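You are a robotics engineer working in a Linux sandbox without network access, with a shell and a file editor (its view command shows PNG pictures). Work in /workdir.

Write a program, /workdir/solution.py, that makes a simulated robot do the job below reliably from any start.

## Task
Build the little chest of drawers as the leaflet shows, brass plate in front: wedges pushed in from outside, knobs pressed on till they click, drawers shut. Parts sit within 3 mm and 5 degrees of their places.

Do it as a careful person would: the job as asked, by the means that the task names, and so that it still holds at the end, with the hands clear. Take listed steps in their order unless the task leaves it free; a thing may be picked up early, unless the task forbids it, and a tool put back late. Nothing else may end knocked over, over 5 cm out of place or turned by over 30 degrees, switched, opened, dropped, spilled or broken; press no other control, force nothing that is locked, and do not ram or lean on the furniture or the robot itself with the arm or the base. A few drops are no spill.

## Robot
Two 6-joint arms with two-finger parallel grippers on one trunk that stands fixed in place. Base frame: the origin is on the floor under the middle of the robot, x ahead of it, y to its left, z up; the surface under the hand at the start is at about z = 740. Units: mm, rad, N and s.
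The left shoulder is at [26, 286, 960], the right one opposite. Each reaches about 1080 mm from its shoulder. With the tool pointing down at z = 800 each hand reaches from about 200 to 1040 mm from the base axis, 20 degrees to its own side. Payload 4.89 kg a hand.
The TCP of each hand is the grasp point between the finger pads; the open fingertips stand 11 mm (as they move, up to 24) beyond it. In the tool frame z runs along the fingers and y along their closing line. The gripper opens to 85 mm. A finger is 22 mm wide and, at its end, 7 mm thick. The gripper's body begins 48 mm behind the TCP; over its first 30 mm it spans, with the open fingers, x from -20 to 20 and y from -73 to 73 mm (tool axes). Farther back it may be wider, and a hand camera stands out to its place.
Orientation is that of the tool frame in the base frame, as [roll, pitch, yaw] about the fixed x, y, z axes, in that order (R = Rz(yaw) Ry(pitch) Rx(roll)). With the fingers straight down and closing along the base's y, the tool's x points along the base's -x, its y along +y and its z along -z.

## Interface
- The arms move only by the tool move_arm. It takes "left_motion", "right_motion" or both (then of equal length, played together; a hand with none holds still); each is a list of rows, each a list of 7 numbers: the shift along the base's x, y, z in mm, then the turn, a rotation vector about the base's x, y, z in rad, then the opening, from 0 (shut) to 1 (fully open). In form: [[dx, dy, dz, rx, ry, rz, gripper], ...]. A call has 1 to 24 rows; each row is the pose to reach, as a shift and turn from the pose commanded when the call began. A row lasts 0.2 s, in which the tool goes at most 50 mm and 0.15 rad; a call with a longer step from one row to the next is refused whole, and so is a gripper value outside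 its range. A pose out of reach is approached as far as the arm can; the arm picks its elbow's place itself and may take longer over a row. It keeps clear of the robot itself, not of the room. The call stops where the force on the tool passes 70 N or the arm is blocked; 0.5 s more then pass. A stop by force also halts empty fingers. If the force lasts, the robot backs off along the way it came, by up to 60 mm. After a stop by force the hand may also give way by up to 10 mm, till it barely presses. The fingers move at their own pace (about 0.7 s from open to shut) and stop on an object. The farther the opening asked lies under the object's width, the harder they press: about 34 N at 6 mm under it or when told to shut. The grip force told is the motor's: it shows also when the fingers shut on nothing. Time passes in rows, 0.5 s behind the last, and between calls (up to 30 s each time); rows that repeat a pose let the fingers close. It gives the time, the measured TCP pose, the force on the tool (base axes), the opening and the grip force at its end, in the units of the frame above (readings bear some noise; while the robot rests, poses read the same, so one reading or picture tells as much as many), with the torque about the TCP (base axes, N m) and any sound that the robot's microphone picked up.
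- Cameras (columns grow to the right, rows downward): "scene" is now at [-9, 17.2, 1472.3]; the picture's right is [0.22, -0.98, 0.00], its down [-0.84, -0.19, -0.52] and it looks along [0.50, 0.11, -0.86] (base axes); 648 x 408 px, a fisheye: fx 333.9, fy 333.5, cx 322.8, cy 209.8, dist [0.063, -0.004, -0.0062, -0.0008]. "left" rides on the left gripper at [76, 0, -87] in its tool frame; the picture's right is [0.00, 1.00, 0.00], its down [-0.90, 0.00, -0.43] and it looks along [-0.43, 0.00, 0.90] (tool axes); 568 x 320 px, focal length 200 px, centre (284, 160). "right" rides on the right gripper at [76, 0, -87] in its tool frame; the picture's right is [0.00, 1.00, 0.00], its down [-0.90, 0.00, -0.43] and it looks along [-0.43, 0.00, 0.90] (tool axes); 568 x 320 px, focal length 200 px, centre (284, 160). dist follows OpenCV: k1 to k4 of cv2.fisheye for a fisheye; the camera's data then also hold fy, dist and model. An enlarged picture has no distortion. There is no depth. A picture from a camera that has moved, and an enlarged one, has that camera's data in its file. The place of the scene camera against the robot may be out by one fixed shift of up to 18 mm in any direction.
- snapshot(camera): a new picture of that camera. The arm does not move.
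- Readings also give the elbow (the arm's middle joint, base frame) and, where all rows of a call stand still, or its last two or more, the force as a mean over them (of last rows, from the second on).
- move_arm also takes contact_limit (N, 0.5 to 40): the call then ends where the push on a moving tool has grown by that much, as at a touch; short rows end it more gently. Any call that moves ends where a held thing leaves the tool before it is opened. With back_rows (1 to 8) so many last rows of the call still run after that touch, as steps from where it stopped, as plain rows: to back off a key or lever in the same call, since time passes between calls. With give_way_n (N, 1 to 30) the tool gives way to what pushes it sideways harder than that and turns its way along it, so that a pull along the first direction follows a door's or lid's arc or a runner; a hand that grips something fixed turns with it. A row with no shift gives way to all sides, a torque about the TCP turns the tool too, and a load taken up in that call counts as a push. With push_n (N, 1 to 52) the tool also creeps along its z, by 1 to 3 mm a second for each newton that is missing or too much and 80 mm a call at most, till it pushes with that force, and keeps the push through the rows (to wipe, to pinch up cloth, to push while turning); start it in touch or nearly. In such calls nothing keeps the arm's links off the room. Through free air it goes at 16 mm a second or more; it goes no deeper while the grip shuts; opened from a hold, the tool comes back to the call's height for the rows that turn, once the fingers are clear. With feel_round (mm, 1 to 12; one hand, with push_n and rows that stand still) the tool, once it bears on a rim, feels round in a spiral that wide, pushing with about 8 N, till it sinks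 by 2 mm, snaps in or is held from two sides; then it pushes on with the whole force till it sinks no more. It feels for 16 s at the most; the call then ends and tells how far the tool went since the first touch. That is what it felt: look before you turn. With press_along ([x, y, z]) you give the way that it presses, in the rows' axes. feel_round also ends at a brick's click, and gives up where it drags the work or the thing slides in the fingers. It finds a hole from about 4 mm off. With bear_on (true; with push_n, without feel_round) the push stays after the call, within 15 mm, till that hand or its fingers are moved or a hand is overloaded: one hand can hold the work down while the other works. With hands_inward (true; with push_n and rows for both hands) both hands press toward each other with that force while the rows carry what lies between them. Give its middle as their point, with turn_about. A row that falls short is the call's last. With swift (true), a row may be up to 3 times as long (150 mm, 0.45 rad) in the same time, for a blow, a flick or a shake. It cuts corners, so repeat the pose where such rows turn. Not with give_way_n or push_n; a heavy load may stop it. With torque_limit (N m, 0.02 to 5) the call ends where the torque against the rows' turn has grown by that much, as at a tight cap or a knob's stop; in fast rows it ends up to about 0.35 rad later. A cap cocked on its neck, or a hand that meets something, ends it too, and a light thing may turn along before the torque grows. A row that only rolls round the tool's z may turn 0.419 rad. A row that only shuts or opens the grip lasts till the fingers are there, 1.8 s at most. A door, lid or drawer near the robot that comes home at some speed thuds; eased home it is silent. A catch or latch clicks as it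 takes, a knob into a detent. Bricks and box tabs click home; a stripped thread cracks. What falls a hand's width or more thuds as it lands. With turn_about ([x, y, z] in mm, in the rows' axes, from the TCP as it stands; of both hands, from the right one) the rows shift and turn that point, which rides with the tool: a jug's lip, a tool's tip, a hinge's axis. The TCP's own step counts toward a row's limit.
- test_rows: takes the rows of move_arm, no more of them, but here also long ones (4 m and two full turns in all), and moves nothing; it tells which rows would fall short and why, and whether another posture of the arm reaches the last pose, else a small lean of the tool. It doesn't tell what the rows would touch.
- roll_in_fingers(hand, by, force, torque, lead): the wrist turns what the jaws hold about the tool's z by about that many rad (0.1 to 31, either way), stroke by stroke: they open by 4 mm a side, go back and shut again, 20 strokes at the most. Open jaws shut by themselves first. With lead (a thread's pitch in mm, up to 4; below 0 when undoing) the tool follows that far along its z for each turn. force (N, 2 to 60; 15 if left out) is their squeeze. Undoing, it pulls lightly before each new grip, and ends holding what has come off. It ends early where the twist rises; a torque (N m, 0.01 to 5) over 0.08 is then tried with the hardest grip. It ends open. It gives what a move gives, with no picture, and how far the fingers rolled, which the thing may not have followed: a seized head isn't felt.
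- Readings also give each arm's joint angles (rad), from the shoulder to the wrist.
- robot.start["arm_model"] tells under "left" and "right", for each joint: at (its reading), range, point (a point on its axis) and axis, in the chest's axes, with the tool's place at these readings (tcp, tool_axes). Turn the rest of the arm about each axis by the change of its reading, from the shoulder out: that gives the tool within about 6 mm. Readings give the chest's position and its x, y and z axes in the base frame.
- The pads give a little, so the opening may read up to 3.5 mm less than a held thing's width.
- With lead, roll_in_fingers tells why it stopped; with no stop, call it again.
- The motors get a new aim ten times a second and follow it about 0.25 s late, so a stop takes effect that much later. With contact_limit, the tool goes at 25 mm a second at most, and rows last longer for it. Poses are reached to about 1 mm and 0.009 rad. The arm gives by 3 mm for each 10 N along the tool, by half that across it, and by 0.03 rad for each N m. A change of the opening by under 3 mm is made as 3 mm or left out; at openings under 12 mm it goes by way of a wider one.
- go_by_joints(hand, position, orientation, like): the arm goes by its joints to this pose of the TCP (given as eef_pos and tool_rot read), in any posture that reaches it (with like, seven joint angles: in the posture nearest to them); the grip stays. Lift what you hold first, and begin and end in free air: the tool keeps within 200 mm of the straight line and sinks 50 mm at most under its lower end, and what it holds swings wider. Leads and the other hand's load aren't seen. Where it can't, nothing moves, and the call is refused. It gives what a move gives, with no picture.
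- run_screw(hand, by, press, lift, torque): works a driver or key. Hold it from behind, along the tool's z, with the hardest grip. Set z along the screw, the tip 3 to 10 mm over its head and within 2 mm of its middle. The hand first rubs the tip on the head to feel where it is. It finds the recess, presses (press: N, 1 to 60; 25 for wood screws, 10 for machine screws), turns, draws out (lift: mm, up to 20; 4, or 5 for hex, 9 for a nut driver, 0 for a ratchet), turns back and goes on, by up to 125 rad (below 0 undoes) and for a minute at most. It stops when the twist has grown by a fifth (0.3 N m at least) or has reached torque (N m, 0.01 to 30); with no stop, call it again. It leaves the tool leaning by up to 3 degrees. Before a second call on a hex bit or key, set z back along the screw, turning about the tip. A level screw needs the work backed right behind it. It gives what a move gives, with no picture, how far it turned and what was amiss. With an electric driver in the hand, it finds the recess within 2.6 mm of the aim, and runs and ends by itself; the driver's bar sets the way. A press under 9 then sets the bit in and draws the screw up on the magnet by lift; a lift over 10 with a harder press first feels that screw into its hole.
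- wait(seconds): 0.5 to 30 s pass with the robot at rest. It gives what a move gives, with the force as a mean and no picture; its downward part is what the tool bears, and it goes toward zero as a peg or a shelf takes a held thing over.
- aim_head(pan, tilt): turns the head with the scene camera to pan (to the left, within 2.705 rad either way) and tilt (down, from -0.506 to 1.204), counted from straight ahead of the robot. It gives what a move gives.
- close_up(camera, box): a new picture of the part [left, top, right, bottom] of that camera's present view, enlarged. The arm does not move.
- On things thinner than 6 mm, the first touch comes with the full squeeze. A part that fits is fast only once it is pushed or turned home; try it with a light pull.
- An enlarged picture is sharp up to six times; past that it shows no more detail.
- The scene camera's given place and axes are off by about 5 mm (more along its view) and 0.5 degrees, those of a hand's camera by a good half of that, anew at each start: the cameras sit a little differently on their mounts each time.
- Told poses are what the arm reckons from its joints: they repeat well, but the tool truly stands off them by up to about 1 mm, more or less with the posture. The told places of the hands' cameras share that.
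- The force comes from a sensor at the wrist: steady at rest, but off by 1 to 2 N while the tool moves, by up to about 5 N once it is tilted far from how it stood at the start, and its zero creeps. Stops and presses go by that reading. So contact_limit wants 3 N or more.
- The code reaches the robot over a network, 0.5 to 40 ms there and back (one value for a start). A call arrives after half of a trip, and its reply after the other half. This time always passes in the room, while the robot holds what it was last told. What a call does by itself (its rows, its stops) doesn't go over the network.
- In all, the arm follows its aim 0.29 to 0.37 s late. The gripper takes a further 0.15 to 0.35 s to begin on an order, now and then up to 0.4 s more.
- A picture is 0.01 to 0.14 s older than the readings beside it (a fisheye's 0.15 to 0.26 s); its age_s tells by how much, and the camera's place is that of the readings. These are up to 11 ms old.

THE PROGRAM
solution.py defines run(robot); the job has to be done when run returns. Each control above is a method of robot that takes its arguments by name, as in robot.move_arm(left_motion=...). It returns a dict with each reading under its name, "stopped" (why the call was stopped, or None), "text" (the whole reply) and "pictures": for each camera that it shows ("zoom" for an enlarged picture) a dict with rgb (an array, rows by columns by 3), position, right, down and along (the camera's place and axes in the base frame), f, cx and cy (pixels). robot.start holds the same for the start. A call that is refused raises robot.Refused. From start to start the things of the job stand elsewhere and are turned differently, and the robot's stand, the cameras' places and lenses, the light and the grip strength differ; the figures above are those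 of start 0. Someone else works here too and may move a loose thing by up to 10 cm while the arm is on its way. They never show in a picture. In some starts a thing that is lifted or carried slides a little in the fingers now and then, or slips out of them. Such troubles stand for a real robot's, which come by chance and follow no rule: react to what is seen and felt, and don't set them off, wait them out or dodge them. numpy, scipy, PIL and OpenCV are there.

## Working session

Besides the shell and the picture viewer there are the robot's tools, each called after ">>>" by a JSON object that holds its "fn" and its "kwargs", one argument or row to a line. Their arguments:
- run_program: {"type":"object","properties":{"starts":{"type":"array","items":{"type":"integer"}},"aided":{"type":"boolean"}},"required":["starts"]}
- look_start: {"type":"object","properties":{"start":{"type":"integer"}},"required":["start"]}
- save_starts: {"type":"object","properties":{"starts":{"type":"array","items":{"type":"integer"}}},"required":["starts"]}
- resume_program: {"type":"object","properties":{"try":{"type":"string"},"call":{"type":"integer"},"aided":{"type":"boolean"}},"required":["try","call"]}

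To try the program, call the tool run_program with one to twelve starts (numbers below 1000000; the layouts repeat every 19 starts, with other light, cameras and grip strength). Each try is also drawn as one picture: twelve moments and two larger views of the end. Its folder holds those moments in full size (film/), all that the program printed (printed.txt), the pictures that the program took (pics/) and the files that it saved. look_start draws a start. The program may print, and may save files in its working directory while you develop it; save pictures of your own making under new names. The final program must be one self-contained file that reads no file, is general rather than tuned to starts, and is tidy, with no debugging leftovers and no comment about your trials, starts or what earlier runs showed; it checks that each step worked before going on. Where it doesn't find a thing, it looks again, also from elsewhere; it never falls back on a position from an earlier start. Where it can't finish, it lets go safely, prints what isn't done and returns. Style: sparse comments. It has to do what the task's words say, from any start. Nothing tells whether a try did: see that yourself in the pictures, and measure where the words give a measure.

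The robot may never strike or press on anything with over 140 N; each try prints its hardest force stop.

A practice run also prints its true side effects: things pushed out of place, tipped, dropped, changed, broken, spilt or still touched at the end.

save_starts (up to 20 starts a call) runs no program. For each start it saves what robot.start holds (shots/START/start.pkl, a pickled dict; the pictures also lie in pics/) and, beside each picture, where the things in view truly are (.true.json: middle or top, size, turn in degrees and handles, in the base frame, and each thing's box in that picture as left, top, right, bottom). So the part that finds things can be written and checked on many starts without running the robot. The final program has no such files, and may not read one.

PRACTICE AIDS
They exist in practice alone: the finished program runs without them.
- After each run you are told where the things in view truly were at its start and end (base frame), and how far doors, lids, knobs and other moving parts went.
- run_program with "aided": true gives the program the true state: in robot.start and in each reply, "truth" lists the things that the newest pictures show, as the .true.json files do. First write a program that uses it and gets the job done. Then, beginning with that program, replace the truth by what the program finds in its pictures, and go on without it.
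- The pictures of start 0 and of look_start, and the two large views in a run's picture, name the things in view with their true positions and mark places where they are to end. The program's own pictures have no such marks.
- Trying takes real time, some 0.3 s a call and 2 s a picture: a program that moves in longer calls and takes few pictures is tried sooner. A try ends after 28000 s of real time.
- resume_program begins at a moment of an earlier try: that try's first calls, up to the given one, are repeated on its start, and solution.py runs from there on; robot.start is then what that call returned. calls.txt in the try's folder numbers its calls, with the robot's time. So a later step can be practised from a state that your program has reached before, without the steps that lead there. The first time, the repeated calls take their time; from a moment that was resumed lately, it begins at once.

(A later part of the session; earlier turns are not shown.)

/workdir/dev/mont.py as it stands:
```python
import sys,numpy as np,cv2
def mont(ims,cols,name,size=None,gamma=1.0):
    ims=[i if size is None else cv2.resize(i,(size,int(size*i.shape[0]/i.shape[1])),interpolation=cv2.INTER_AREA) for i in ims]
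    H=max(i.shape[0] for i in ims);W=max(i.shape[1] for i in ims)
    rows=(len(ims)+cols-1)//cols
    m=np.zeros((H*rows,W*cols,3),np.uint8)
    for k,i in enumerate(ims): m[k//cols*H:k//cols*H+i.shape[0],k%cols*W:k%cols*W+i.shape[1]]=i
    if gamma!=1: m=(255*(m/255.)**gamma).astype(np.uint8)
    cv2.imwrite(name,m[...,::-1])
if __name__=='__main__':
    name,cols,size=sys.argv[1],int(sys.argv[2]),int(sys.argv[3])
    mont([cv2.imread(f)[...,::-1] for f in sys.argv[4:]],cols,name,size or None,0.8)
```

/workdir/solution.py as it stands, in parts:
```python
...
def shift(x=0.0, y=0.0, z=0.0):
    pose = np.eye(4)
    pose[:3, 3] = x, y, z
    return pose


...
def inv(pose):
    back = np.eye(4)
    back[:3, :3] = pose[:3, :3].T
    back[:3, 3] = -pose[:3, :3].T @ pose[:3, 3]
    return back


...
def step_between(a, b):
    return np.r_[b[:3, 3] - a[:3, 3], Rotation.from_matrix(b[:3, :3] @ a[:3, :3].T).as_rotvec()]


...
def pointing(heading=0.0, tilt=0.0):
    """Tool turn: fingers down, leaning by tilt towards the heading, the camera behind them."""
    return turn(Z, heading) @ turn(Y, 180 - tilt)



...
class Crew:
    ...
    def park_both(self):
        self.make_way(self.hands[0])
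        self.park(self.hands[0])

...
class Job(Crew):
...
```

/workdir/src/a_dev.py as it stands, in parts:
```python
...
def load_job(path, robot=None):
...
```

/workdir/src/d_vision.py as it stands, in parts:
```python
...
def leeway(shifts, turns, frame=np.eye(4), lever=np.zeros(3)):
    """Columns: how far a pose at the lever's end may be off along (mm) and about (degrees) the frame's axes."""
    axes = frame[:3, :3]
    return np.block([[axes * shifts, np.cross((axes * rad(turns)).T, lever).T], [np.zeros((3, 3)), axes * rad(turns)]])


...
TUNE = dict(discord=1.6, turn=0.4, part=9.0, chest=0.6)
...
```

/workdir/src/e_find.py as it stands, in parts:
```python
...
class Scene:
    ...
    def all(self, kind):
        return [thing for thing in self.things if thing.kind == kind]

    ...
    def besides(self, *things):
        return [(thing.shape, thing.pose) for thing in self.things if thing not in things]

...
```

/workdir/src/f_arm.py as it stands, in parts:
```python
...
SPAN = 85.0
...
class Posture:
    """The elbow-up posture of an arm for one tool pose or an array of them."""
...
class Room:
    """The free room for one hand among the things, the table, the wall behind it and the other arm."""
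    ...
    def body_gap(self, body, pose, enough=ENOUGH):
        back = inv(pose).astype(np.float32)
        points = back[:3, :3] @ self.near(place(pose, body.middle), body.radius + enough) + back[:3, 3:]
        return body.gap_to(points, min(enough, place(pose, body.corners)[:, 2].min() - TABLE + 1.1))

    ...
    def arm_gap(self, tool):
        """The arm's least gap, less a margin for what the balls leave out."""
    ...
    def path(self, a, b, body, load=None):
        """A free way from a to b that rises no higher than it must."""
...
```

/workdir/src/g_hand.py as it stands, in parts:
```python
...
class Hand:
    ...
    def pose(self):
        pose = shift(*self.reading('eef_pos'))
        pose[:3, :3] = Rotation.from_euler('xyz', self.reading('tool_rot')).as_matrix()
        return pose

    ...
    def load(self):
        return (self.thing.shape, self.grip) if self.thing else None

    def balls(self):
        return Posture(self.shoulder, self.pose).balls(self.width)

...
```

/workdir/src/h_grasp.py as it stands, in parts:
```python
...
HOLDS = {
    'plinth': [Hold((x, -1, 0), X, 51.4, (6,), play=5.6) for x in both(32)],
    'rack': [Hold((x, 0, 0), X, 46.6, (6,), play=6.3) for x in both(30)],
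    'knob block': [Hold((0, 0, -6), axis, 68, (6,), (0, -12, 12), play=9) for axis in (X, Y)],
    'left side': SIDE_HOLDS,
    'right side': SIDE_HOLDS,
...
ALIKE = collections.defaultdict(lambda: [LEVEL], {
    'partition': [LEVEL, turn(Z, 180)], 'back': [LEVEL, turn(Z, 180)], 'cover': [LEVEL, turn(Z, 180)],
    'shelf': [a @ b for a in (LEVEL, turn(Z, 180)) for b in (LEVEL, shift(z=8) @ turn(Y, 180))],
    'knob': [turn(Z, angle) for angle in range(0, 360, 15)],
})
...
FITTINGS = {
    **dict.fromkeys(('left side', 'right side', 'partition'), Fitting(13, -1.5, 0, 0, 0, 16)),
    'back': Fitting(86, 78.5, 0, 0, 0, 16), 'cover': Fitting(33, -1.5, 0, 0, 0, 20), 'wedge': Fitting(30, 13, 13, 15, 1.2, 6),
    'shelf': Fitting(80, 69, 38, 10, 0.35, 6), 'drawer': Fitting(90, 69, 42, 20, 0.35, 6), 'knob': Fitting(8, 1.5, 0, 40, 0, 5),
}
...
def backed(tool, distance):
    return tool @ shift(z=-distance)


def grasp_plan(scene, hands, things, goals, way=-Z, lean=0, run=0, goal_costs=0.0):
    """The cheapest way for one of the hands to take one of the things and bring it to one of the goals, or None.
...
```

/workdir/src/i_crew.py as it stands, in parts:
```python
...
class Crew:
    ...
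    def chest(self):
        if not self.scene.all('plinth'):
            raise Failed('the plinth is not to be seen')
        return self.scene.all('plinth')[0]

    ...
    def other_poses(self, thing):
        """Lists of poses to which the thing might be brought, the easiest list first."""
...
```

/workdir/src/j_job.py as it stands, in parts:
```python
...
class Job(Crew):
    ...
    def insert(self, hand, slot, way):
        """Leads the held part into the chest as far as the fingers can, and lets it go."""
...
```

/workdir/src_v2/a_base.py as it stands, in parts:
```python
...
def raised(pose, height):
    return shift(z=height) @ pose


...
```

```bash
cd /workdir; python3 - <<'E'
import sys; sys.path.insert(0,'dev'); from sub import sub
sub('d_', """TUNE = dict(discord=1.6, turn=0.4, part=9.0, chest=0.6)


""", "")
sub('d_', "links, discord = {}, leeway((TUNE['discord'],) * 3, (TUNE['turn'],) * 3)", "links, discord = {}, leeway((1.5, 1.5, 1.5), (0.4, 0.4, 0.4))")
sub('d_', "(TUNE['part'], TUNE['chest'])[thing]", "(4.0, 1.5)[thing]")
E
ls runs/020_start67/seen | tail -30 | grep jpg; ls runs/020_start67/film runs/020_start71/film; tail -30 runs/020_start71/log.txt | cut -c1-200; cat dev/replay.py
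```

```text
0675_knob_1.jpg
0691_knob_0.jpg
0691_knob_1.jpg
0695_inspect_knob.jpg
0705_knob_0.jpg
0705_knob_1.jpg
0722_knob_0.jpg
0722_knob_1.jpg
0731_overview.jpg
0737_overview.jpg
0743_overview.jpg
0749_overview.jpg
0755_overview.jpg
0761_overview.jpg
0767_overview.jpg
runs/020_start67/film:
00_0s.png
01_56s.png
02_106s.png
03_158s.png
04_230s.png
05_354s.png
06_545s.png
07_758s.png
08_933s.png
09_1091s.png
10_1362s.png
11_1615s.png

runs/020_start71/film:
00_0s.png
01_43s.png
02_68s.png
03_87s.png
04_104s.png
05_134s.png
06_162s.png
07_207s.png
08_245s.png
09_289s.png
10_365s.png
11_428s.png
== call 217 clock 381.5 real 703 cpu 105: cover
SETBACK at call 217 Failed there is no way to take the cover | fetch:1947 < mount:2089
      TRUE [500.0, 56.0, 749.0] -92.0 left s[-64.1, 0.8, 51.0] right [64.0, 0.2, 51.0] partit[-0.8, -5.0, 34.0] backbo[-0.4, 39.0, 39.0]
      TRUE [500.0, 56.0, 749.0] -92.0 left s[-64.1, 0.8, 51.0] right [64.0, 0.2, 51.0] partit[-0.8, -5.0, 34.0] backbo[-0.4, 39.0, 39.0]
      TRUE [500.0, 56.0, 749.0] -92.0 left s[-64.1, 0.8, 51.0] right [64.0, 0.2, 51.0] partit[-0.8, -5.0, 34.0] backbo[-0.4, 39.0, 39.0]
      TRUE [500.0, 56.0, 749.0] -92.0 left s[-64.1, 0.8, 51.0] right [64.0, 0.2, 51.0] partit[-0.8, -5.0, 34.0] backbo[-0.4, 39.0, 39.0]
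missing {} gone []
== call 223 clock 393.1 real 729 cpu 113: cover
SETBACK at call 223 Failed there is no way to take the cover | fetch:1947 < mount:2089
      TRUE [500.0, 56.0, 749.0] -92.0 left s[-64.1, 0.8, 51.0] right [64.0, 0.2, 51.0] partit[-0.8, -5.0, 34.0] backbo[-0.4, 39.0, 39.0]
      TRUE [500.0, 56.0, 749.0] -92.0 left s[-64.1, 0.8, 51.0] right [64.0, 0.2, 51.0] partit[-0.8, -5.0, 34.0] backbo[-0.4, 39.0, 39.0]
      TRUE [500.0, 56.0, 749.0] -92.0 left s[-64.1, 0.8, 51.0] right [64.0, 0.2, 51.0] partit[-0.8, -5.0, 34.0] backbo[-0.4, 39.0, 39.0]
      TRUE [500.0, 56.0, 749.0] -92.0 left s[-64.1, 0.8, 51.0] right [64.0, 0.2, 51.0] partit[-0.8, -5.0, 34.0] backbo[-0.4, 39.0, 39.0]
missing {} gone []
== call 229 clock 401.6 real 750 cpu 120: cover
SETBACK at call 229 Failed there is no way to take the cover | fetch:1947 < mount:2089
      TRUE [500.0, 56.0, 749.0] -92.0 left s[-64.1, 0.8, 51.0] right [64.0, 0.2, 51.0] partit[-0.8, -5.0, 34.0] backbo[-0.4, 39.0, 39.0]
      TRUE [500.0, 56.0, 749.0] -92.0 left s[-64.1, 0.8, 51.0] right [64.0, 0.2, 51.0] partit[-0.8, -5.0, 34.0] backbo[-0.4, 39.0, 39.0]
      TRUE [500.0, 56.0, 749.0] -92.0 left s[-64.1, 0.8, 51.0] right [64.0, 0.2, 51.0] partit[-0.8, -5.0, 34.0] backbo[-0.4, 39.0, 39.0]
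      TRUE [500.0, 56.0, 749.0] -92.0 left s[-64.1, 0.8, 51.0] right [64.0, 0.2, 51.0] partit[-0.8, -5.0, 34.0] backbo[-0.4, 39.0, 39.0]
missing {} gone []
== call 235 clock 412.3 real 778 cpu 133: cover
SETBACK at call 235 Failed there is no way to take the cover | fetch:1947 < mount:2089
      TRUE [500.0, 56.0, 749.0] -92.0 left s[-64.1, 0.8, 51.0] right [64.0, 0.2, 51.0] partit[-0.8, -5.0, 34.0] backbo[-0.4, 39.0, 39.0]
      TRUE [500.0, 56.0, 749.0] -92.0 left s[-64.1, 0.8, 51.0] right [64.0, 0.2, 51.0] partit[-0.8, -5.0, 34.0] backbo[-0.4, 39.0, 39.0]
      TRUE [500.0, 56.0, 749.0] -92.0 left s[-64.1, 0.8, 51.0] right [64.0, 0.2, 51.0] partit[-0.8, -5.0, 34.0] backbo[-0.4, 39.0, 39.0]
      TRUE [500.0, 56.0, 749.0] -92.0 left s[-64.1, 0.8, 51.0] right [64.0, 0.2, 51.0] partit[-0.8, -5.0, 34.0] backbo[-0.4, 39.0, 39.0]
missing {} gone []
== call 241 clock 428.2 real 810 cpu 144: cover
SETBACK at call 241 Failed there is no way to take the cover | fetch:1947 < mount:2089
import sys; sys.path.insert(0,'dev')
from lib import *
import lib
def stage(job,run,calls,widths):
    """calls: {hand: call}; makes look() return the stored pictures"""
    for hand,call in calls.items():
        p=pic_of(run,call); tool=camera_pose(p)@inv(hand.mount)
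        job.link.readings[hand.name+'_eef_pos']=tool[:3,3].tolist(); job.link.readings[hand.name+'_tool_rot']=Rotation.from_matrix(tool[:3,:3]).as_euler('xyz').tolist()
        job.link.readings[hand.name+'_grip_width']=widths[hand]; hand.opening=widths[hand]; hand.aim=hand.pose
    pics={h.name:pic_of(run,c) for h,c in calls.items()}
    job.link.close_up=lambda cam,box:pics[cam]; job.link.rested=True
IMS=[]
lib.show=lambda name,view,items:IMS.append(overlay(view,items,2))
```

```bash
cd /workdir; python3 dev/mont.py pics/m.png 2 800 runs/020_start67/seen/0731_overview.jpg $(ls runs/020_start71/seen/*overview.jpg | tail -1) runs/020_start67/film/11_1615s.png runs/020_start71/film/11_428s.png
```

```text
(no output)
```

View /workdir/pics/m.png

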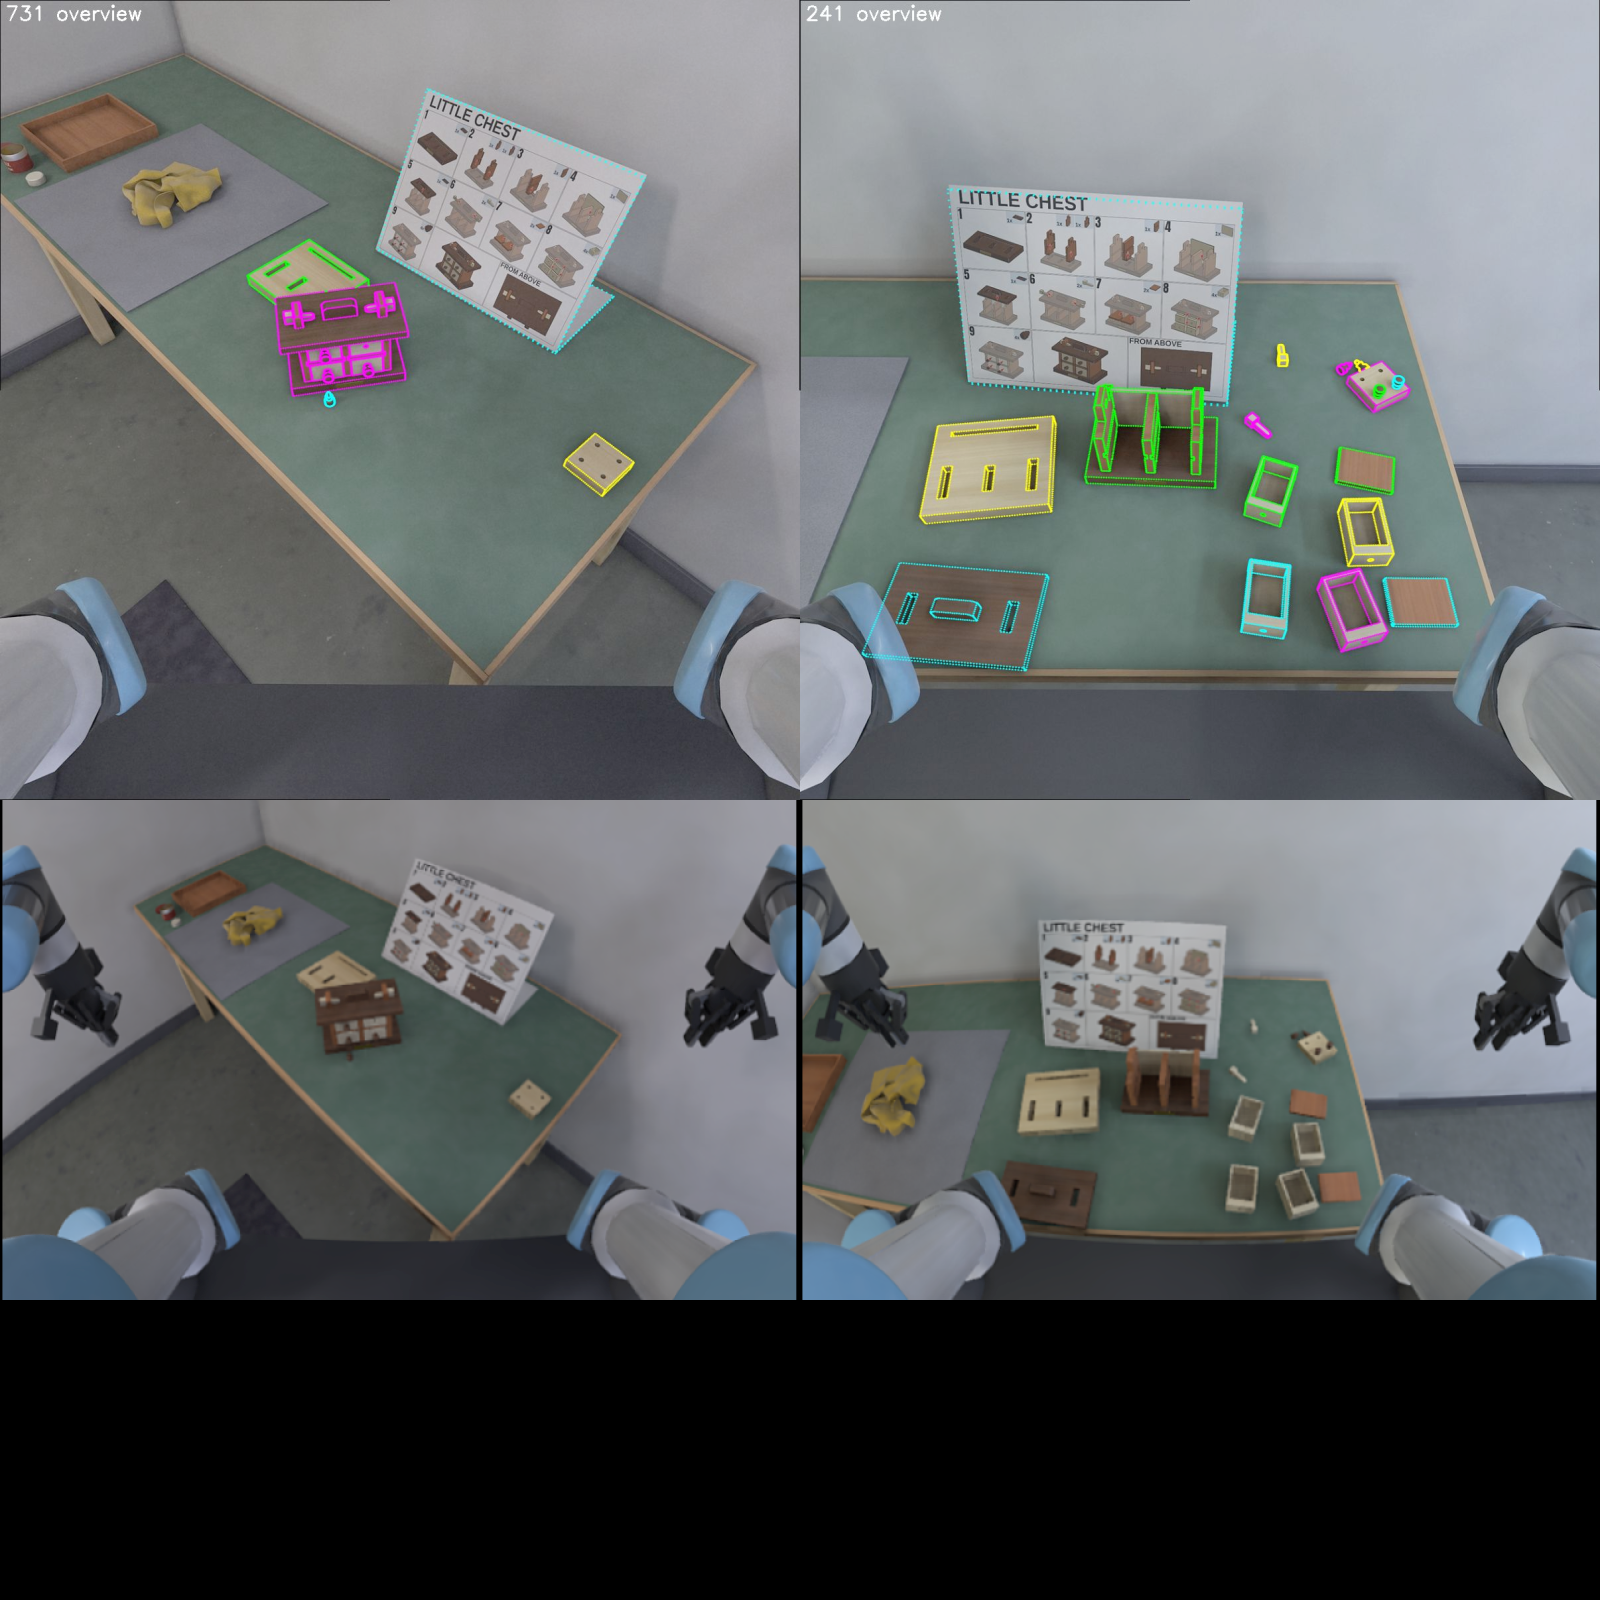

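```bash
cd /workdir; cat > dev/t34.py <<'E'
import sys; sys.path.insert(0,'dev')
from lib import *
job=load_job('runs/020_start71/state241.pkl')
th=job.scene.all('cover')[0]; print(th.pose)
hold=HOLDS['cover'][0]
for hand in job.hands:
    other=job.other(hand)
    room=Room(hand,job.scene.table,job.scene.besides(),Posture(other.shoulder,other.berth).balls(SPAN))
    for g,c in zip(hold.grips[::3],hold.costs[::3]):
        tool=th.pose@g; p=Posture(hand.shoulder,tool)
        if p.tilt<46 and round(float(p.tilt))%15==0:
            print(hand.name,round(float(p.tilt)),tool[:3,2].round(1),'poss',p.possible,'spare',p.spare.round(),'roll',p.roll.round(),'gaps',*[np.round([room.body_gap(hold.body,q),room.arm_gap(q)]) for q in (tool,backed(tool,45),raised(tool,70))])
print(job.link.robot)
E
timeout 500 python3 dev/t34.py; python3 - <<'E'
import pickle
s=pickle.load(open('/workdir/shots/0/start.pkl','rb'))
print(s['arm_model']['left'])
E
```

```text
[[ -0.08   1.     0.   259.12]
 [ -1.    -0.08  -0.   283.16]
 [ -0.    -0.     1.   740.34]
 [  0.     0.     0.     1.  ]]
left 45 [-0.1 -0.7 -0.7] poss False spare 710.0 roll 153.0 gaps [ -1. -inf] [ 14. -inf] [ 20. -inf]
left 30 [-0.  -0.5 -0.9] poss False spare 724.0 roll 136.0 gaps [ -0. -inf] [ 18. -inf] [ 20. -inf]
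left 15 [-0.  -0.3 -1. ] poss False spare 722.0 roll 115.0 gaps [  1. -inf] [ 20. -inf] [ 20. -inf]
left 0 [-0.  0. -1.] poss False spare 698.0 roll 94.0 gaps [  2. -inf] [ 20. -inf] [ 20. -inf]
left 15 [ 0.   0.3 -1. ] poss False spare 658.0 roll 76.0 gaps [  1. -inf] [ 20. -inf] [ 20. -inf]
left 30 [ 0.   0.5 -0.9] poss False spare 611.0 roll 61.0 gaps [ -0. -inf] [18.  5.] [20. 23.]
left 45 [ 0.1  0.7 -0.7] poss True spare 559.0 roll 46.0 gaps [ -1. -13.] [14.  3.] [20. 23.]
left 45 [-0.1 -0.7 -0.7] poss False spare 710.0 roll -27.0 gaps [ -1. -inf] [ 14. -inf] [ 20. -inf]
left 30 [-0.  -0.5 -0.9] poss False spare 724.0 roll -44.0 gaps [ -0. -inf] [ 18. -inf] [ 20. -inf]
left 15 [-0.  -0.3 -1. ] poss False spare 722.0 roll -65.0 gaps [  1. -inf] [ 20. -inf] [ 20. -inf]
left 0 [-0.  0. -1.] poss False spare 698.0 roll -86.0 gaps [  2. -inf] [ 20. -inf] [ 20. -inf]
left 15 [ 0.   0.3 -1. ] poss False spare 658.0 roll -104.0 gaps [  1. -inf] [ 20. -inf] [ 20. -inf]
left 30 [ 0.   0.5 -0.9] poss False spare 611.0 roll -119.0 gaps [ -1. -inf] [18.  5.] [20. 23.]
left 45 [ 0.1  0.7 -0.7] poss True spare 559.0 roll -134.0 gaps [ -1. -13.] [14.  3.] [20. 20.]
right 45 [-0.1 -0.7 -0.7] poss False spare -13.0 roll 167.0 gaps [ -1. -inf] [ 14. -inf] [ 20. -inf]
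right 30 [-0.  -0.5 -0.9] poss True spare 54.0 roll 164.0 gaps [-0. -6.] [18. 11.] [20. -2.]
right 15 [-0.  -0.3 -1. ] poss True spare 125.0 roll 161.0 gaps [ 1. -3.] [20.  8.] [20. -9.]
right 0 [-0.  0. -1.] poss True spare 195.0 roll 158.0 gaps [ 2. -0.] [20.  5.] [ 20. -10.]
right 15 [ 0.   0.3 -1. ] poss True spare 261.0 roll 157.0 gaps [ 1. -3.] [20. 11.] [20. -4.]
right 30 [ 0.   0.5 -0.9] poss True spare 315.0 roll 157.0 gaps [ -0. -11.] [18.  5.] [20.  8.]
right 45 [ 0.1  0.7 -0.7] poss True spare 349.0 roll 159.0 gaps [ -1. -13.] [14.  3.] [20. 22.]
right 45 [-0.1 -0.7 -0.7] poss False spare -13.0 roll -13.0 gaps [ -1. -inf] [ 14. -inf] [ 20. -inf]
right 30 [-0.  -0.5 -0.9] poss True spare 54.0 roll -16.0 gaps [-0. -6.] [18. 11.] [20. -2.]
right 15 [-0.  -0.3 -1. ] poss True spare 125.0 roll -19.0 gaps [ 1. -3.] [20.  8.] [20. -9.]
right 0 [-0.  0. -1.] poss True spare 195.0 roll -22.0 gaps [ 2. -0.] [20.  5.] [ 20. -10.]
right 15 [ 0.   0.3 -1. ] poss True spare 261.0 roll -23.0 gaps [ 1. -3.] [20. 11.] [20. -4.]
right 30 [ 0.   0.5 -0.9] poss True spare 315.0 roll -23.0 gaps [ -1. -11.] [18.  5.] [20.  8.]
right 45 [ 0.1  0.7 -0.7] poss True spare 349.0 roll -21.0 gaps [ -1. -13.] [14.  3.] [20. 20.]
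None
{'at': [0.25168, 0.10559, 0.0, 1.68459, 1.79088, 1.57045, 0.25185], 'range': [[-2.96706, 2.96706], [-1.65806, 1.95477], [0.0, 0.0], [0.03491, 2.86234], [-1.15192, 4.76475], [-2.96706, 2.96706], [-3.05433, 3.05433]], 'point': [[60.0, 420.0, 0.0], [25.6, 286.3, 0.0], [25.6, 286.3, 0.0], [101.6, 402.1, 422.6], [472.2, 306.8, 337.3], [440.6, 183.8, 337.3], [537.5, 158.8, 237.4]], 'axis': [[0.0, 0.0, -1.0], [0.249, 0.9685, 0.0], [0.0, 0.0, 0.0], [0.249, 0.9685, 0.0], [-0.249, -0.9685, 0.0], [0.9685, -0.249, 0.0006], [-0.0005, 0.0006, 1.0]], 'slides': [False, False, False, False, False, False, False], 'tcp': [537.5, 158.8, 95.3], 'tool_axes': [[-1.0, -0.0001, -0.0005], [-0.0001, 1.0, -0.0006], [0.0005, -0.0006, -1.0]]}
```

```bash
cd /workdir; cat dev/build.py; cat dev/mini.py | head -30; python3 dev/build.py; cat >> solution.py <<'E'


def run(robot):
    job = Job(robot)
    job.park_both()
    import re
    for hand in job.hands[::-1]:
        for x, y in itertools.product((210, 240, 270, 310), (0, 120, 200, 280, 360, 440)):
            for heading in (0,):
                tool = shift(x, y, 762) @ pointing(heading + (45 if hand.name == 'right' else 0))
                poses = [shift(450, y, 900) @ tool @ shift(*-(inv(tool) @ np.r_[0, 0, 0, 1])[:3] * 0), ]
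                a = tool.copy(); a[:3, 3] = 480, y / 2, 900
                poses = [a, raised(tool, 120), raised(tool, 60), tool]
                rows = [[*map(float, step_between(hand.aim, p)), 0.4] for p in poses]
                try:
                    text = robot.test_rows(**{hand.name + '_motion': rows})['text']
                except robot.Refused as e:
                    text = str(e)
                room = Room(hand, None, [], job.other(hand).balls())
                print(hand.name, x, y, [round(float(room.arm_gap(p))) if np.isfinite(room.arm_gap(p)) else None for p in poses], round(float(Posture(hand.shoulder, tool).spare)), text.replace('\n', ' | ')[:330])
E
```

```text
import glob,sys,re
files=sorted(glob.glob('/workdir/src/*.py'))
final=sys.argv[1:]==['final']
text=''.join(open(f).read() for f in files if not (final and f.endswith('a_dev.py')))
if final:
    text=re.sub(r'^ *(for k in views: )?(note|show|heard|truly|count_call|checkpoint|trace)\(.*\n','',text,flags=re.M)
elif len(sys.argv)>1:
    text=text.replace('    Job(robot).build()',f"    load_job('/workdir/runs/{sys.argv[1]}/state{sys.argv[2]}.pkl', robot).build()")
open('/workdir/solution.py','w').write(text)
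compile(text,'solution.py','exec')
import numpy as np, pickle, time
from scipy.spatial.transform import Rotation as Rot
def Rz(a): return Rot.from_euler('z',a).as_matrix()
def Ry(a): return Rot.from_euler('y',a).as_matrix()
def Rx(a): return Rot.from_euler('x',a).as_matrix()
DOWN=np.diag([-1.,1,-1])
def tool(heading,tilt=0.):
    return Rz(np.radians(heading))@Ry(-np.radians(tilt))@DOWN
CAMP=np.array([76,0,-87.]); CAMA=np.array([-.431,0,.9024])
class Bot:
    def __init__(s,robot):
        s.r=robot; s.last=robot.start; s.grip={'left':1.,'right':1.}; s.log=[]
    def pose(s,h):
        return np.array(s.last[h+'_eef_pos'],float),Rot.from_euler('xyz',s.last[h+'_tool_rot']).as_matrix()
    def go(s,h,p,R=None,g=None,step=40,**kw):
        p0,R0=s.pose(h); R=R0 if R is None else R
        if g is not None: s.grip[h]=g
        d=np.array(p,float)-p0; w=Rot.from_matrix(R@R0.T).as_rotvec()
        n=int(max(np.linalg.norm(d)/step,np.linalg.norm(w)/.13))+1
        done=0
        while done<n:
            k=min(24,n-done)
            rows=[[*(d*i/n),*(w*i/n),s.grip[h]] for i in range(1,k+1)]
            s.last=s.r.move_arm(**{h+'_motion':[[float(x) for x in r] for r in rows]},**kw); done+=k
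            if s.last['stopped']: print('STOP',s.last['stopped']); break
        e=np.linalg.norm(s.pose(h)[0]-p)
        if e>3: print('short',h,p,e,s.last['text'][-300:])
        return s.last
    def shot(s,h,P,rad,tag=''):
        p,R=s.pose(h); c=p+R@CAMP
```

>>> {"fn": "run_program", "kwargs": {
  "starts": [71]
}}

```text
start 71: the program ran to its end; ended at 7 s after 50 calls; force stops 0; side effects: none; picture: runs/021_start71/film.png
truly, at the start (base frame, mm): chest plinth middle [405.0, 26.0, 749.0], turned 1.0 degrees; left chest side middle [436.0, 343.0, 813.0], turned -83.0 degrees; right chest side middle [449.0, 224.0, 813.0], turned -83.0 degrees; chest partition middle [443.0, 284.0, 796.0], turned -83.0 degrees; chest backboard middle [524.0, 293.0, 789.0], turned -83.0 degrees; chest shelf middle [278.0, -287.0, 744.0], turned 180.0 degrees; chest shelf middle [470.0, -251.0, 744.0], turned 167.0 degrees; chest cover board middle [299.0, 314.0, 757.0], turned -95.0 degrees; tusk wedge middle [546.0, -102.0, 747.0], turned -135.0 degrees; tusk wedge middle [697.0, -149.0, 747.0], turned 1.0 degrees; small drawer middle [277.0, -94.0, 758.0], turned -98.0 degrees; small drawer middle [263.0, -196.0, 758.0], turned -75.0 degrees; small drawer middle [428.0, -111.0, 758.0], turned -110.0 degrees; small drawer middle [366.0, -230.0, 758.0], turned -88.0 degrees; drawer knob middle [598.0, -290.0, 763.0], turned -60.0 degrees; drawer knob middle [666.0, -250.0, 746.0], turned 41.0 degrees
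truly, at the end (base frame, mm): chest plinth middle [405.0, 26.0, 749.0], turned 1.0 degrees; left chest side middle [436.0, 343.0, 813.0], turned -83.0 degrees; right chest side middle [449.0, 224.0, 813.0], turned -83.0 degrees; chest partition middle [443.0, 284.0, 796.0], turned -83.0 degrees; chest backboard middle [524.0, 293.0, 789.0], turned -83.0 degrees; chest shelf middle [278.0, -287.0, 744.0], turned 180.0 degrees; chest shelf middle [470.0, -251.0, 744.0], turned 167.0 degrees; chest cover board middle [299.0, 314.0, 757.0], turned -95.0 degrees; tusk wedge middle [546.0, -102.0, 747.0], turned -135.0 degrees; tusk wedge middle [697.0, -149.0, 747.0], turned 1.0 degrees; small drawer middle [277.0, -94.0, 758.0], turned -98.0 degrees; small drawer middle [263.0, -196.0, 758.0], turned -75.0 degrees; small drawer middle [428.0, -111.0, 758.0], turned -110.0 degrees; small drawer middle [366.0, -230.0, 758.0], turned -88.0 degrees; drawer knob middle [598.0, -290.0, 763.0], turned -60.0 degrees; drawer knob middle [666.0, -250.0, 746.0], turned 41.0 degrees
 589 every row is in reach
left 240 200 [172, 42, None, None] 660 every row is in reach
left 240 280 [172, None, None, None] 722 left hand would fall short: row 3, 4 (row 3: the arm would meet the robot's body; short by 46.0 mm and 0.0 rad; no clear posture reaches the last pose from here; it does with the tool turned by [-0.262, 0.0, 0.0] rad about the base axes)
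left 240 360 [172, None, None, None] 761 left hand would fall short: row 2, 3, 4 (row 2: the arm would meet the robot's body; short by 35.0 mm and 0.0 rad; another posture of the arm reaches the last pose)
left 240 440 [172, None, None, None] 768 left hand would fall short: row 2, 3, 4 (row 2: the arm would meet the robot's body; short by 19.0 mm and 0.0 rad; no clear posture reaches the last pose from here; it does with the tool turned by [-0.192, 0.192, 0.0] rad about the base axes)
left 270 0 [172, 58, 48, 13] 464 every row is in reach
left 270 120 [172, 40, 40, 13] 572 every row is in reach
left 270 200 [172, 54, None, None] 638 every row is in reach
left 270 280 [172, None, None, None] 695 left hand would fall short: row 4 (row 4: the arm would meet the robot's body; short by 59.0 mm and 0.0 rad; no clear posture reaches the last pose from here; it does with the tool turned by [-0.262, 0.0, 0.0] rad about the base axes)
left 270 360 [172, None, None, None] 732 left hand would fall short: row 3, 4 (row 3: the arm would meet the robot's body; short by 59.0 mm and 0.0 rad; another posture of the arm reaches the last pose)
left 270 440 [172, None, None, None] 740 left hand would fall short: row 3, 4 (row 3: the arm would meet the robot's body; short by 39.0 mm and 0.0 rad; another posture of the arm reaches the last pose)
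left 310 0 [172, 93, 70, 13] 444 every row is in reach
left 310 120 [172, 76, 70, 13] 546 every row is in reach
left 310 200 [172, 66, 66, None] 607 every row is in reach
left 310 280 [172, 94, None, None] 657 every row is in reach
left 310 360 [172, None, None, None] 690 left hand would fall short: row 4 (row 4: the arm would meet the robot's body; short by 51.0 mm and 0.0 rad; no clear posture reaches the last pose from here; it does with the tool turned by [-0.192, 0.192, 0.0] rad about the base axes)
left 310 440 [172, None, None, None] 696 left hand would fall short: row 4 (row 4: the arm would meet the robot's body; short by 61.0 mm and 0.0 rad; no clear posture reaches the last pose from here; it does with the tool turned by [-0.192, 0.192, 0.0] rad about the base axes)
```

```bash
cd /workdir; cut -c1-170 runs/021_start71/printed.txt | head -36
```

```text
right 210 0 [195, 8, -16, -31] 489 right hand would fall short: row 4 (row 4: the arm would meet the robot's body; short by 10.0 mm and 0.0 rad; no clear posture reaches 
right 210 120 [195, 21, -16, -31] 371 right hand would fall short: row 4 (row 4: the arm would meet the robot's body; short by 10.0 mm and 0.0 rad; no clear posture reach
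right 210 200 [195, -18, -16, -31] 291 right hand would fall short: row 2, 3, 4 (row 2: the arm would meet the other arm; short by 29.0 mm and 0.0 rad; no clear posture r
right 210 280 [195, -57, -40, -40] 212 right hand would fall short: row 2, 3, 4 (row 2: the arm would meet the other arm; short by 75.0 mm and 0.0 rad; no clear posture r
right 210 360 [164, -82, -68, -54] 133 right hand would fall short: row 2, 3, 4 (row 2: the arm would meet the other arm; short by 78.0 mm and 0.0 rad; no clear posture r
right 210 440 [130, -30, -32, -62] 53 right hand would fall short: row 2, 3, 4 (row 2: the arm would meet the other arm; short by 167.0 mm and 0.0 rad; no clear posture r
right 240 0 [195, 32, 11, -15] 477 every row is in reach
right 240 120 [195, 44, 11, -15] 362 every row is in reach
right 240 200 [195, 1, 11, -15] 284 right hand would fall short: row 2, 3 (row 2: the arm would meet the other arm; short by 5.0 mm and 0.0 rad; another posture of the ar
right 240 280 [195, -28, -11, -15] 205 right hand would fall short: row 2, 3, 4 (row 2: the arm would meet the other arm; short by 45.0 mm and 0.0 rad; no clear posture r
right 240 360 [164, -56, -47, -33] 126 right hand would fall short: row 2, 3, 4 (row 2: the arm would meet the other arm; short by 52.0 mm and 0.0 rad; no clear posture r
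right 240 440 [130, -22, -12, -42] 47 right hand would fall short: row 2, 3, 4 (row 2: the arm would meet the other arm; short by 159.0 mm and 0.0 rad; no clear posture r
right 270 0 [195, 44, 29, 13] 464 every row is in reach
right 270 120 [195, 44, 29, 13] 351 every row is in reach
right 270 200 [195, 24, 29, 13] 274 every row is in reach
right 270 280 [195, 1, 10, 13] 197 right hand would fall short: row 2, 3 (row 2: the arm would meet the other arm; short by 9.0 mm and 0.0 rad; another posture of the arm
right 270 360 [164, -28, -22, -12] 119 right hand would fall short: row 2, 3, 4 (row 2: the arm would meet the other arm; short by 23.0 mm and 0.0 rad; no clear posture r
right 270 440 [130, -34, 6, -19] 41 right hand would fall short: row 2, 3, 4 (row 2: the arm would meet the other arm; short by 148.0 mm and 0.0 rad; no clear posture rea
right 310 0 [195, 71, 55, 25] 444 every row is in reach
right 310 120 [195, 71, 55, 25] 335 every row is in reach
right 310 200 [195, 58, 55, 25] 260 every row is in reach
right 310 280 [195, 36, 40, 25] 184 every row is in reach
right 310 360 [164, -21, -7, 17] 108 right hand would fall short: row 2, 3, 4 (row 2: the arm would meet the other arm; short by 31.0 mm and 0.0 rad; another posture of t
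right 310 440 [130, -31, -10, 13] 30 right hand would fall short: row 2, 3, 4 (row 2: the arm would meet the other arm; short by 131.0 mm and 0.0 rad; another posture of 
left 210 0 [172, 8, 0, -12] 489 every row is in reach
left 210 120 [172, 4, 0, None] 605 every row is in reach
left 210 200 [172, None, None, None] 680 left hand would fall short: row 4 (row 4: the arm would meet the robot's body; short by 34.0 mm and 0.0 rad; no clear posture rea
left 210 280 [172, None, None, None] 746 left hand would fall short: row 2, 3, 4 (row 2: the arm would meet the robot's body; short by 20.0 mm and 0.0 rad; no clear postu
left 210 360 [172, None, None, None] 772 left hand would fall short: row 2, 3, 4 (row 2: the arm would meet the robot's body; short by 64.0 mm and 0.0 rad; no clear postu
left 210 440 [172, None, None, None] 764 left hand would fall short: row 2, 3, 4 (row 2: the arm would meet the robot's body; short by 72.0 mm and 0.0 rad; no clear postu
left 240 0 [172, 32, 24, 7] 477 every row is in reach
left 240 120 [172, 14, 14, 7] 589 every row is in reach
left 240 200 [172, 42, None, None] 660 every row is in reach
left 240 280 [172, None, None, None] 722 left hand would fall short: row 3, 4 (row 3: the arm would meet the robot's body; short by 46.0 mm and 0.0 rad; no clear posture 
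left 240 360 [172, None, None, None] 761 left hand would fall short: row 2, 3, 4 (row 2: the arm would meet the robot's body; short by 35.0 mm and 0.0 rad; another postur
left 240 440 [172, None, None, None] 768 left hand would fall short: row 2, 3, 4 (row 2: the arm would meet the robot's body; short by 19.0 mm and 0.0 rad; no clear postu
```

```bash
cd /workdir; python3 - <<'E'
import sys; sys.path.insert(0,'dev'); from sub import sub
sub('f_', "(self.spare < 600)", "(self.spare < 650)")
sub('f_', "cost = 3 * np.exp(-self.spare.clip(0) / 35) + 0.2", "cost = 3 * np.exp(-self.spare.clip(0) / 35) + np.exp((self.spare - 610) / 25) + 0.2")
E
cat > dev/t34.py <<'E'
import sys; sys.path.insert(0,'dev')
from lib import *
job=load_job('runs/020_start71/state241.pkl')
th=job.scene.all('cover')[0]; kind,slot,way=job.steps[0]
fitting=FITTINGS[kind]; direction=job.chest.pose[:3,:3]@way
goals=[job.chest.pose@slot@a for a in ALIKE[kind]]
p0=th.pose.copy()
for x in (230,260,290,320):
  row=[]
  for y in (200,250,300,350,400):
    th.pose=p0.copy(); th.pose[:2,3]=x,y
    plan=grasp_plan(job.scene,job.hands,[th],goals,direction,0,fitting.run)
    row.append(f'{plan.hand.name} {plan.cost:.1f} t{Posture(plan.hand.shoulder,th.pose@plan.alike@plan.grip).tilt:.0f}' if plan else '-')
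  print(x,row)
job=load_job('runs/020_start67/state731.pkl')
th=job.scene.all('knob')[0]; print(inv(job.chest.pose)@th.pose)
t=time.time(); plan=grasp_plan(job.scene,job.hands,[th],[th.pose]); print(plan and (plan.cost,plan.hand.name,Posture(plan.hand.shoulder,th.pose@plan.alike@plan.grip).tilt),time.time()-t)
for poses in job.other_poses(th):
    t=time.time(); plan=grasp_plan(job.scene,job.hands,[th],poses); print(plan and (plan.cost,plan.hand.name,Posture(plan.hand.shoulder,th.pose@plan.alike@plan.grip).tilt),time.time()-t)
E
timeout 500 python3 dev/t34.py; grep -n -A12 '== call 731' runs/020_start67/log.txt | grep -v TRUE | cut -c1-150
```

```text
230 ['-', '-', '-', '-', '-']
260 ['right 0.8 t0', 'right 0.9 t5', '-', '-', '-']
290 ['right 0.2 t0', 'right 0.2 t0', 'right 0.2 t0', 'right 0.3 t0', 'right 1.3 t15']
320 ['right 0.2 t0', 'right 0.2 t0', 'right 0.2 t0', 'right 0.3 t5', 'right 1.3 t15']
[[ -0.88   0.48   0.   -35.4 ]
 [  0.48   0.88  -0.   -82.63]
 [ -0.    -0.    -1.     0.94]
 [  0.     0.     0.     1.  ]]
(np.float64(2.3577176924077974), 'left', np.float64(20.000000000000032)) 0.3274726867675781
(np.float64(1.2965048087182296), 'left', np.float64(10.000000000000012)) 1.3014602661132812
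None 0.39485788345336914
(np.float64(1.2974437709539977), 'left', np.float64(10.000000000000012)) 1.3506832122802734
683:== call 731 clock 1421.9 real 2762 cpu 390: knob
684-  rearrange knob inf inf None
685-  rearrange knob inf 6.64 None
686-  rearrange knob inf inf None
687-SETBACK at call 731 Failed there is no way to take the knob | fetch:1947 < mount:2089
692-missing {} gone []
693-== call 737 clock 1454.1 real 2869 cpu 471: knob
694-  rearrange knob inf inf None
695-  rearrange knob inf 6.64 None
```

```bash
cd /workdir; grep -H 'SETBACK' runs/0{18,19,20}*/log.txt | grep -v 'no way to take\|no knob is' | sed 's/runs.//; s/.log.txt:SETBACK at call//; s/Failed//' | cut -c1-170 | awk '{k=$1; c[k]++; if (c[k]<=6) print}'
```

```text
020_start60 307  the shelf is not where it was | inspect:1639 < grasp:1733 < take:1756 < fetch:1949 < mount:2089
020_start63 209  the wedge is not where it was | inspect:1639 < grasp:1733 < take:1756 < fetch:1949 < mount:2089
020_start64 407  the drawer slipped out of the left hand | follow:1199 < glide:1207 < take:1757 < fetch:1949 < mount:2089
020_start64 635  the knob does not sit in its place | seat:2047 < mount:2094
020_start64 706  the knob does not sit in its place | seat:2047 < mount:2094
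020_start66 587  the knob does not sit in its place | seat:2047 < mount:2094
020_start67 584  the knob is not to be seen | measure:1698 < seat:2037 < mount:2094
020_start68 192  the cover slipped out of the left hand | follow:1199 < glide:1207 < take:1757 < fetch:1949 < mount:2089
020_start68 647  the knob is not to be seen | measure:1698 < seat:2037 < mount:2094
020_start69 119  the partition slipped out of the left hand | follow:1199 < glide:1207 < take:1757 < fetch:1949 < mount:2089
020_start69 627  the knob slipped out of the right hand | follow:1199 < travel:1508 < insert:1961 < mount:2091
020_start69 711  the knob is not to be seen | measure:1698 < seat:2037 < mount:2094
020_start69 745  the knob is not where it was | inspect:1639 < grasp:1733 < take:1756 < bring:1782 < rearrange:1847 < ease:1868 < <genexpr>:1875 < eased_plan:1875 < fetch
020_start69 761  the knob is not where it was | inspect:1639 < grasp:1733 < take:1756 < fetch:1949 < mount:2089
020_start69 777  the knob is not where it was | inspect:1639 < grasp:1733 < take:1756 < bring:1782 < rearrange:1847 < ease:1868 < <genexpr>:1875 < eased_plan:1875 < fetch
020_start71 193  the cover is not where it was | inspect:1639 < grasp:1733 < take:1756 < fetch:1949 < mount:2089
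020_start75 537  the knob is not where it was | inspect:1639 < grasp:1733 < take:1756 < fetch:1949 < mount:2089grep: runs/018*/log.txt: No such file or directory
grep: runs/019*/log.txt: No such file or directory
```

```bash
cd /workdir; grep -v TRUE runs/020_start69/log.txt | awk '/== call 614/{f=1} f' | cut -c1-150 | head -70; ls runs/020_start69/seen/*.jpg | awk -F/ '$4>"0625"{printf "%s ",$4}'
```

```text
== call 614 clock 1168.1 real 2059 cpu 212: knob
take knob right 2.43 [ 498.91 -345.74  757.78]
  inspect knob 0.83 127 [-0.38 -0.23  0.16  0.01  0.03 -0.  ]
  at grasp [-0.43 -0.01 -0.33] [-1.6  1.2  0.4]
  width 14.7 [-1.7  1.1  0.5]
  STOPPED 627 stopped in row 3 (right hand): the held thing left the tool; the commanded pose is now the measured one
SETBACK at call 627 Failed the knob slipped out of the right hand | follow:1199 < travel:1508 < insert:1961 < mount:2091
missing {} gone []
  inspect knob 0.1 164 [ 1.5   0.04  0.01  0.    0.   -2.86]
  in chest knob [0.01]
== call 646 clock 1234.1 real 2143 cpu 226: knob
take knob right 2.45 [ 477.43 -394.82  757.72]
  inspect knob 0.79 126 [-0.12 -0.99 -0.02  0.01  0.01  0.  ]
  at grasp [ 0.22 -0.23 -0.39] [-1.   1.4  1.3]
  width 14.7 [-0.8  1.6  1.4]
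  watch 3 [0.47 0.49 0.51]
   fit plinth 1 792 [0.55]
   fit plinth 0 733 [0.66]
   fit knob 1 31 [0.15 0.68 0.   0.2  0.   0.2 ]
   fit knob 0 80 [0.8]
  measure [ 0.4  0.1 -0.6  0.2  0.2  0.1] [ 0.6 -1.2 -0.6] [-0.3  1.6  1. ]
  steady [0.42 0.17 0.99] [-4.9  1.1 31.2] 20.0
   feel [-3.68  3.17 -0.41] [-1.2 -0.4 -2. ]
  entered 0 False 0.0 [ 0.48 -4.83 -0.41] [-1.2 -0.4 -2. ]
  watch 3 [0.46 0.49 0.5 ]
   fit plinth 1 825 [0.53]
   fit plinth 0 694 [0.67]
   fit knob 1 52 [0.   0.32 0.   0.2  0.   0.46]
   fit knob 0 77 [0.6]
  measure [-1.3  1.6 -5.8 15.9 15.   0. ] [ 1.1 -0.2 -0.1] [-0.5  0.7  0.6]
   fit plinth 1 824 [0.53]
   fit plinth 0 689 [0.67]
   fit knob 1 49 [0.34]
   fit knob 0 68 [0.82]
  measure [ 1.1 -1.2  1.2 -3.8 -3.6  0. ] [-0.  0.  0.] [-0.5  0.6  0.6]
  watch 2 [0.46 0.48]
   fit plinth 1 805 [0.53]
   fit plinth 0 688 [0.67]
   fit knob 1 38 [0.58 0.47 0.   0.56 0.   0.  ]
   fit knob 0 77 [0.61]
  measure [-0.1  0.2 -0.9  2.4  2.2  0.1] [-0.  0.  0.] [-0.4  0.9  0.5]
  steady [ 0.36 -0.34  1.22] [-5.1  2.3 30.2] 20.0
   feel [-3.2   2.41  0.23] [-3.  -1.5 -1.9]
   feel [-1.6   2.52 -0.27] [-4.7 -0.5 -2. ]
  entered 1 True 0.0 [-0.57 -2.93  0.83] [-4.7 -0.5 -2. ]
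   press 4.58
   press 3.76
   press 1.0
  watch 0 []
   fit plinth 0 996 [0.66 0.66]
   fit knob 0 60 [0.35 0.45 0.46 0.29 0.38 0.46]
  measure [ 1.7 -2.7 -3.7 -0.  -0.  -0. ] [ 0.9 -0.4  0.7] [0. 0. 0.]
  seen [-0.48  4.47 -0.06 -0.45  0.32  0.17] -4.53 -4.41 1.5
  watch 5 [0.31 0.61 0.7 ]
   fit plinth 1 1016 [0.59]
   fit plinth 0 905 [0.61]
   fit knob 1 94 [0.1]
   fit knob 0 84 [0.05]
SETBACK at call 711 Failed the knob is not to be seen | measure:1698 < seat:2037 < mount:2094
missing {} gone []
  inspect knob 0.49 173 [ 0.59  0.21 -0.2   0.   -0.   -6.83]
== call 724 clock 1391.3 real 2544 cpu 254: knob
  rearrange knob inf inf None
  rearrange knob inf 6.66 None
  rearrange knob inf inf None
  rearrange knob inf inf None
  rearrange knob inf 6.66 8.08
take knob left 8.08 [668.18  38.72 746.98]
  inspect knob 0.41 183 [ 0.21 -0.01 -0.11  0.    0.    3.26]
  at grasp [ 0.36  0.17 -0.13] [ 1.4 -0.6 -0.3]
0635_overview.jpg 0638_lost_knob.jpg 0642_in_chest.jpg 0646_hunt.jpg 0649_inspect_knob.jpg 0660_knob_0.jpg 0660_knob_1.jpg 0676_knob_0.jpg 0676_knob_1.jpg 0678_knob_0.jpg 0678_knob_1.jpg 0682_knob_0.jpg 0682_knob_1.jpg 0703_knob_0.jpg 0711_lost_knob_0.jpg 0711_lost_knob_1.jpg 0721_overview.jpg 0724_inspect_knob.jpg 0727_inspect_knob.jpg 0742_inspect_knob.jpg 0745_lost_knob.jpg 0753_overview.jpg 0756_inspect_knob.jpg 0761_lost_knob.jpg 0769_overview.jpg 0772_inspect_knob.jpg 0777_lost_knob.jpg 0785_overview.jpg 0788_inspect_knob.jpg 0793_lost_knob.jpg 0801_overview.jpg 0804_inspect_knob.jpg 0809_lost_knob.jpg 0817_overview.jpg 0820_inspect_knob.jpg 0825_lost_knob.jpg 
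```

```bash
cd /workdir/runs/020_start69/seen; python3 /workdir/dev/mont.py /workdir/pics/m.png 4 480 0635_overview.jpg 0638_lost_knob.jpg 0646_hunt.jpg 0660_knob_0.jpg 0660_knob_1.jpg 0682_knob_0.jpg 0682_knob_1.jpg 0724_inspect_knob.jpg 0745_lost_knob.jpg 0753_overview.jpg 0756_inspect_knob.jpg 0761_lost_knob.jpg
```

```text
(no output)
```

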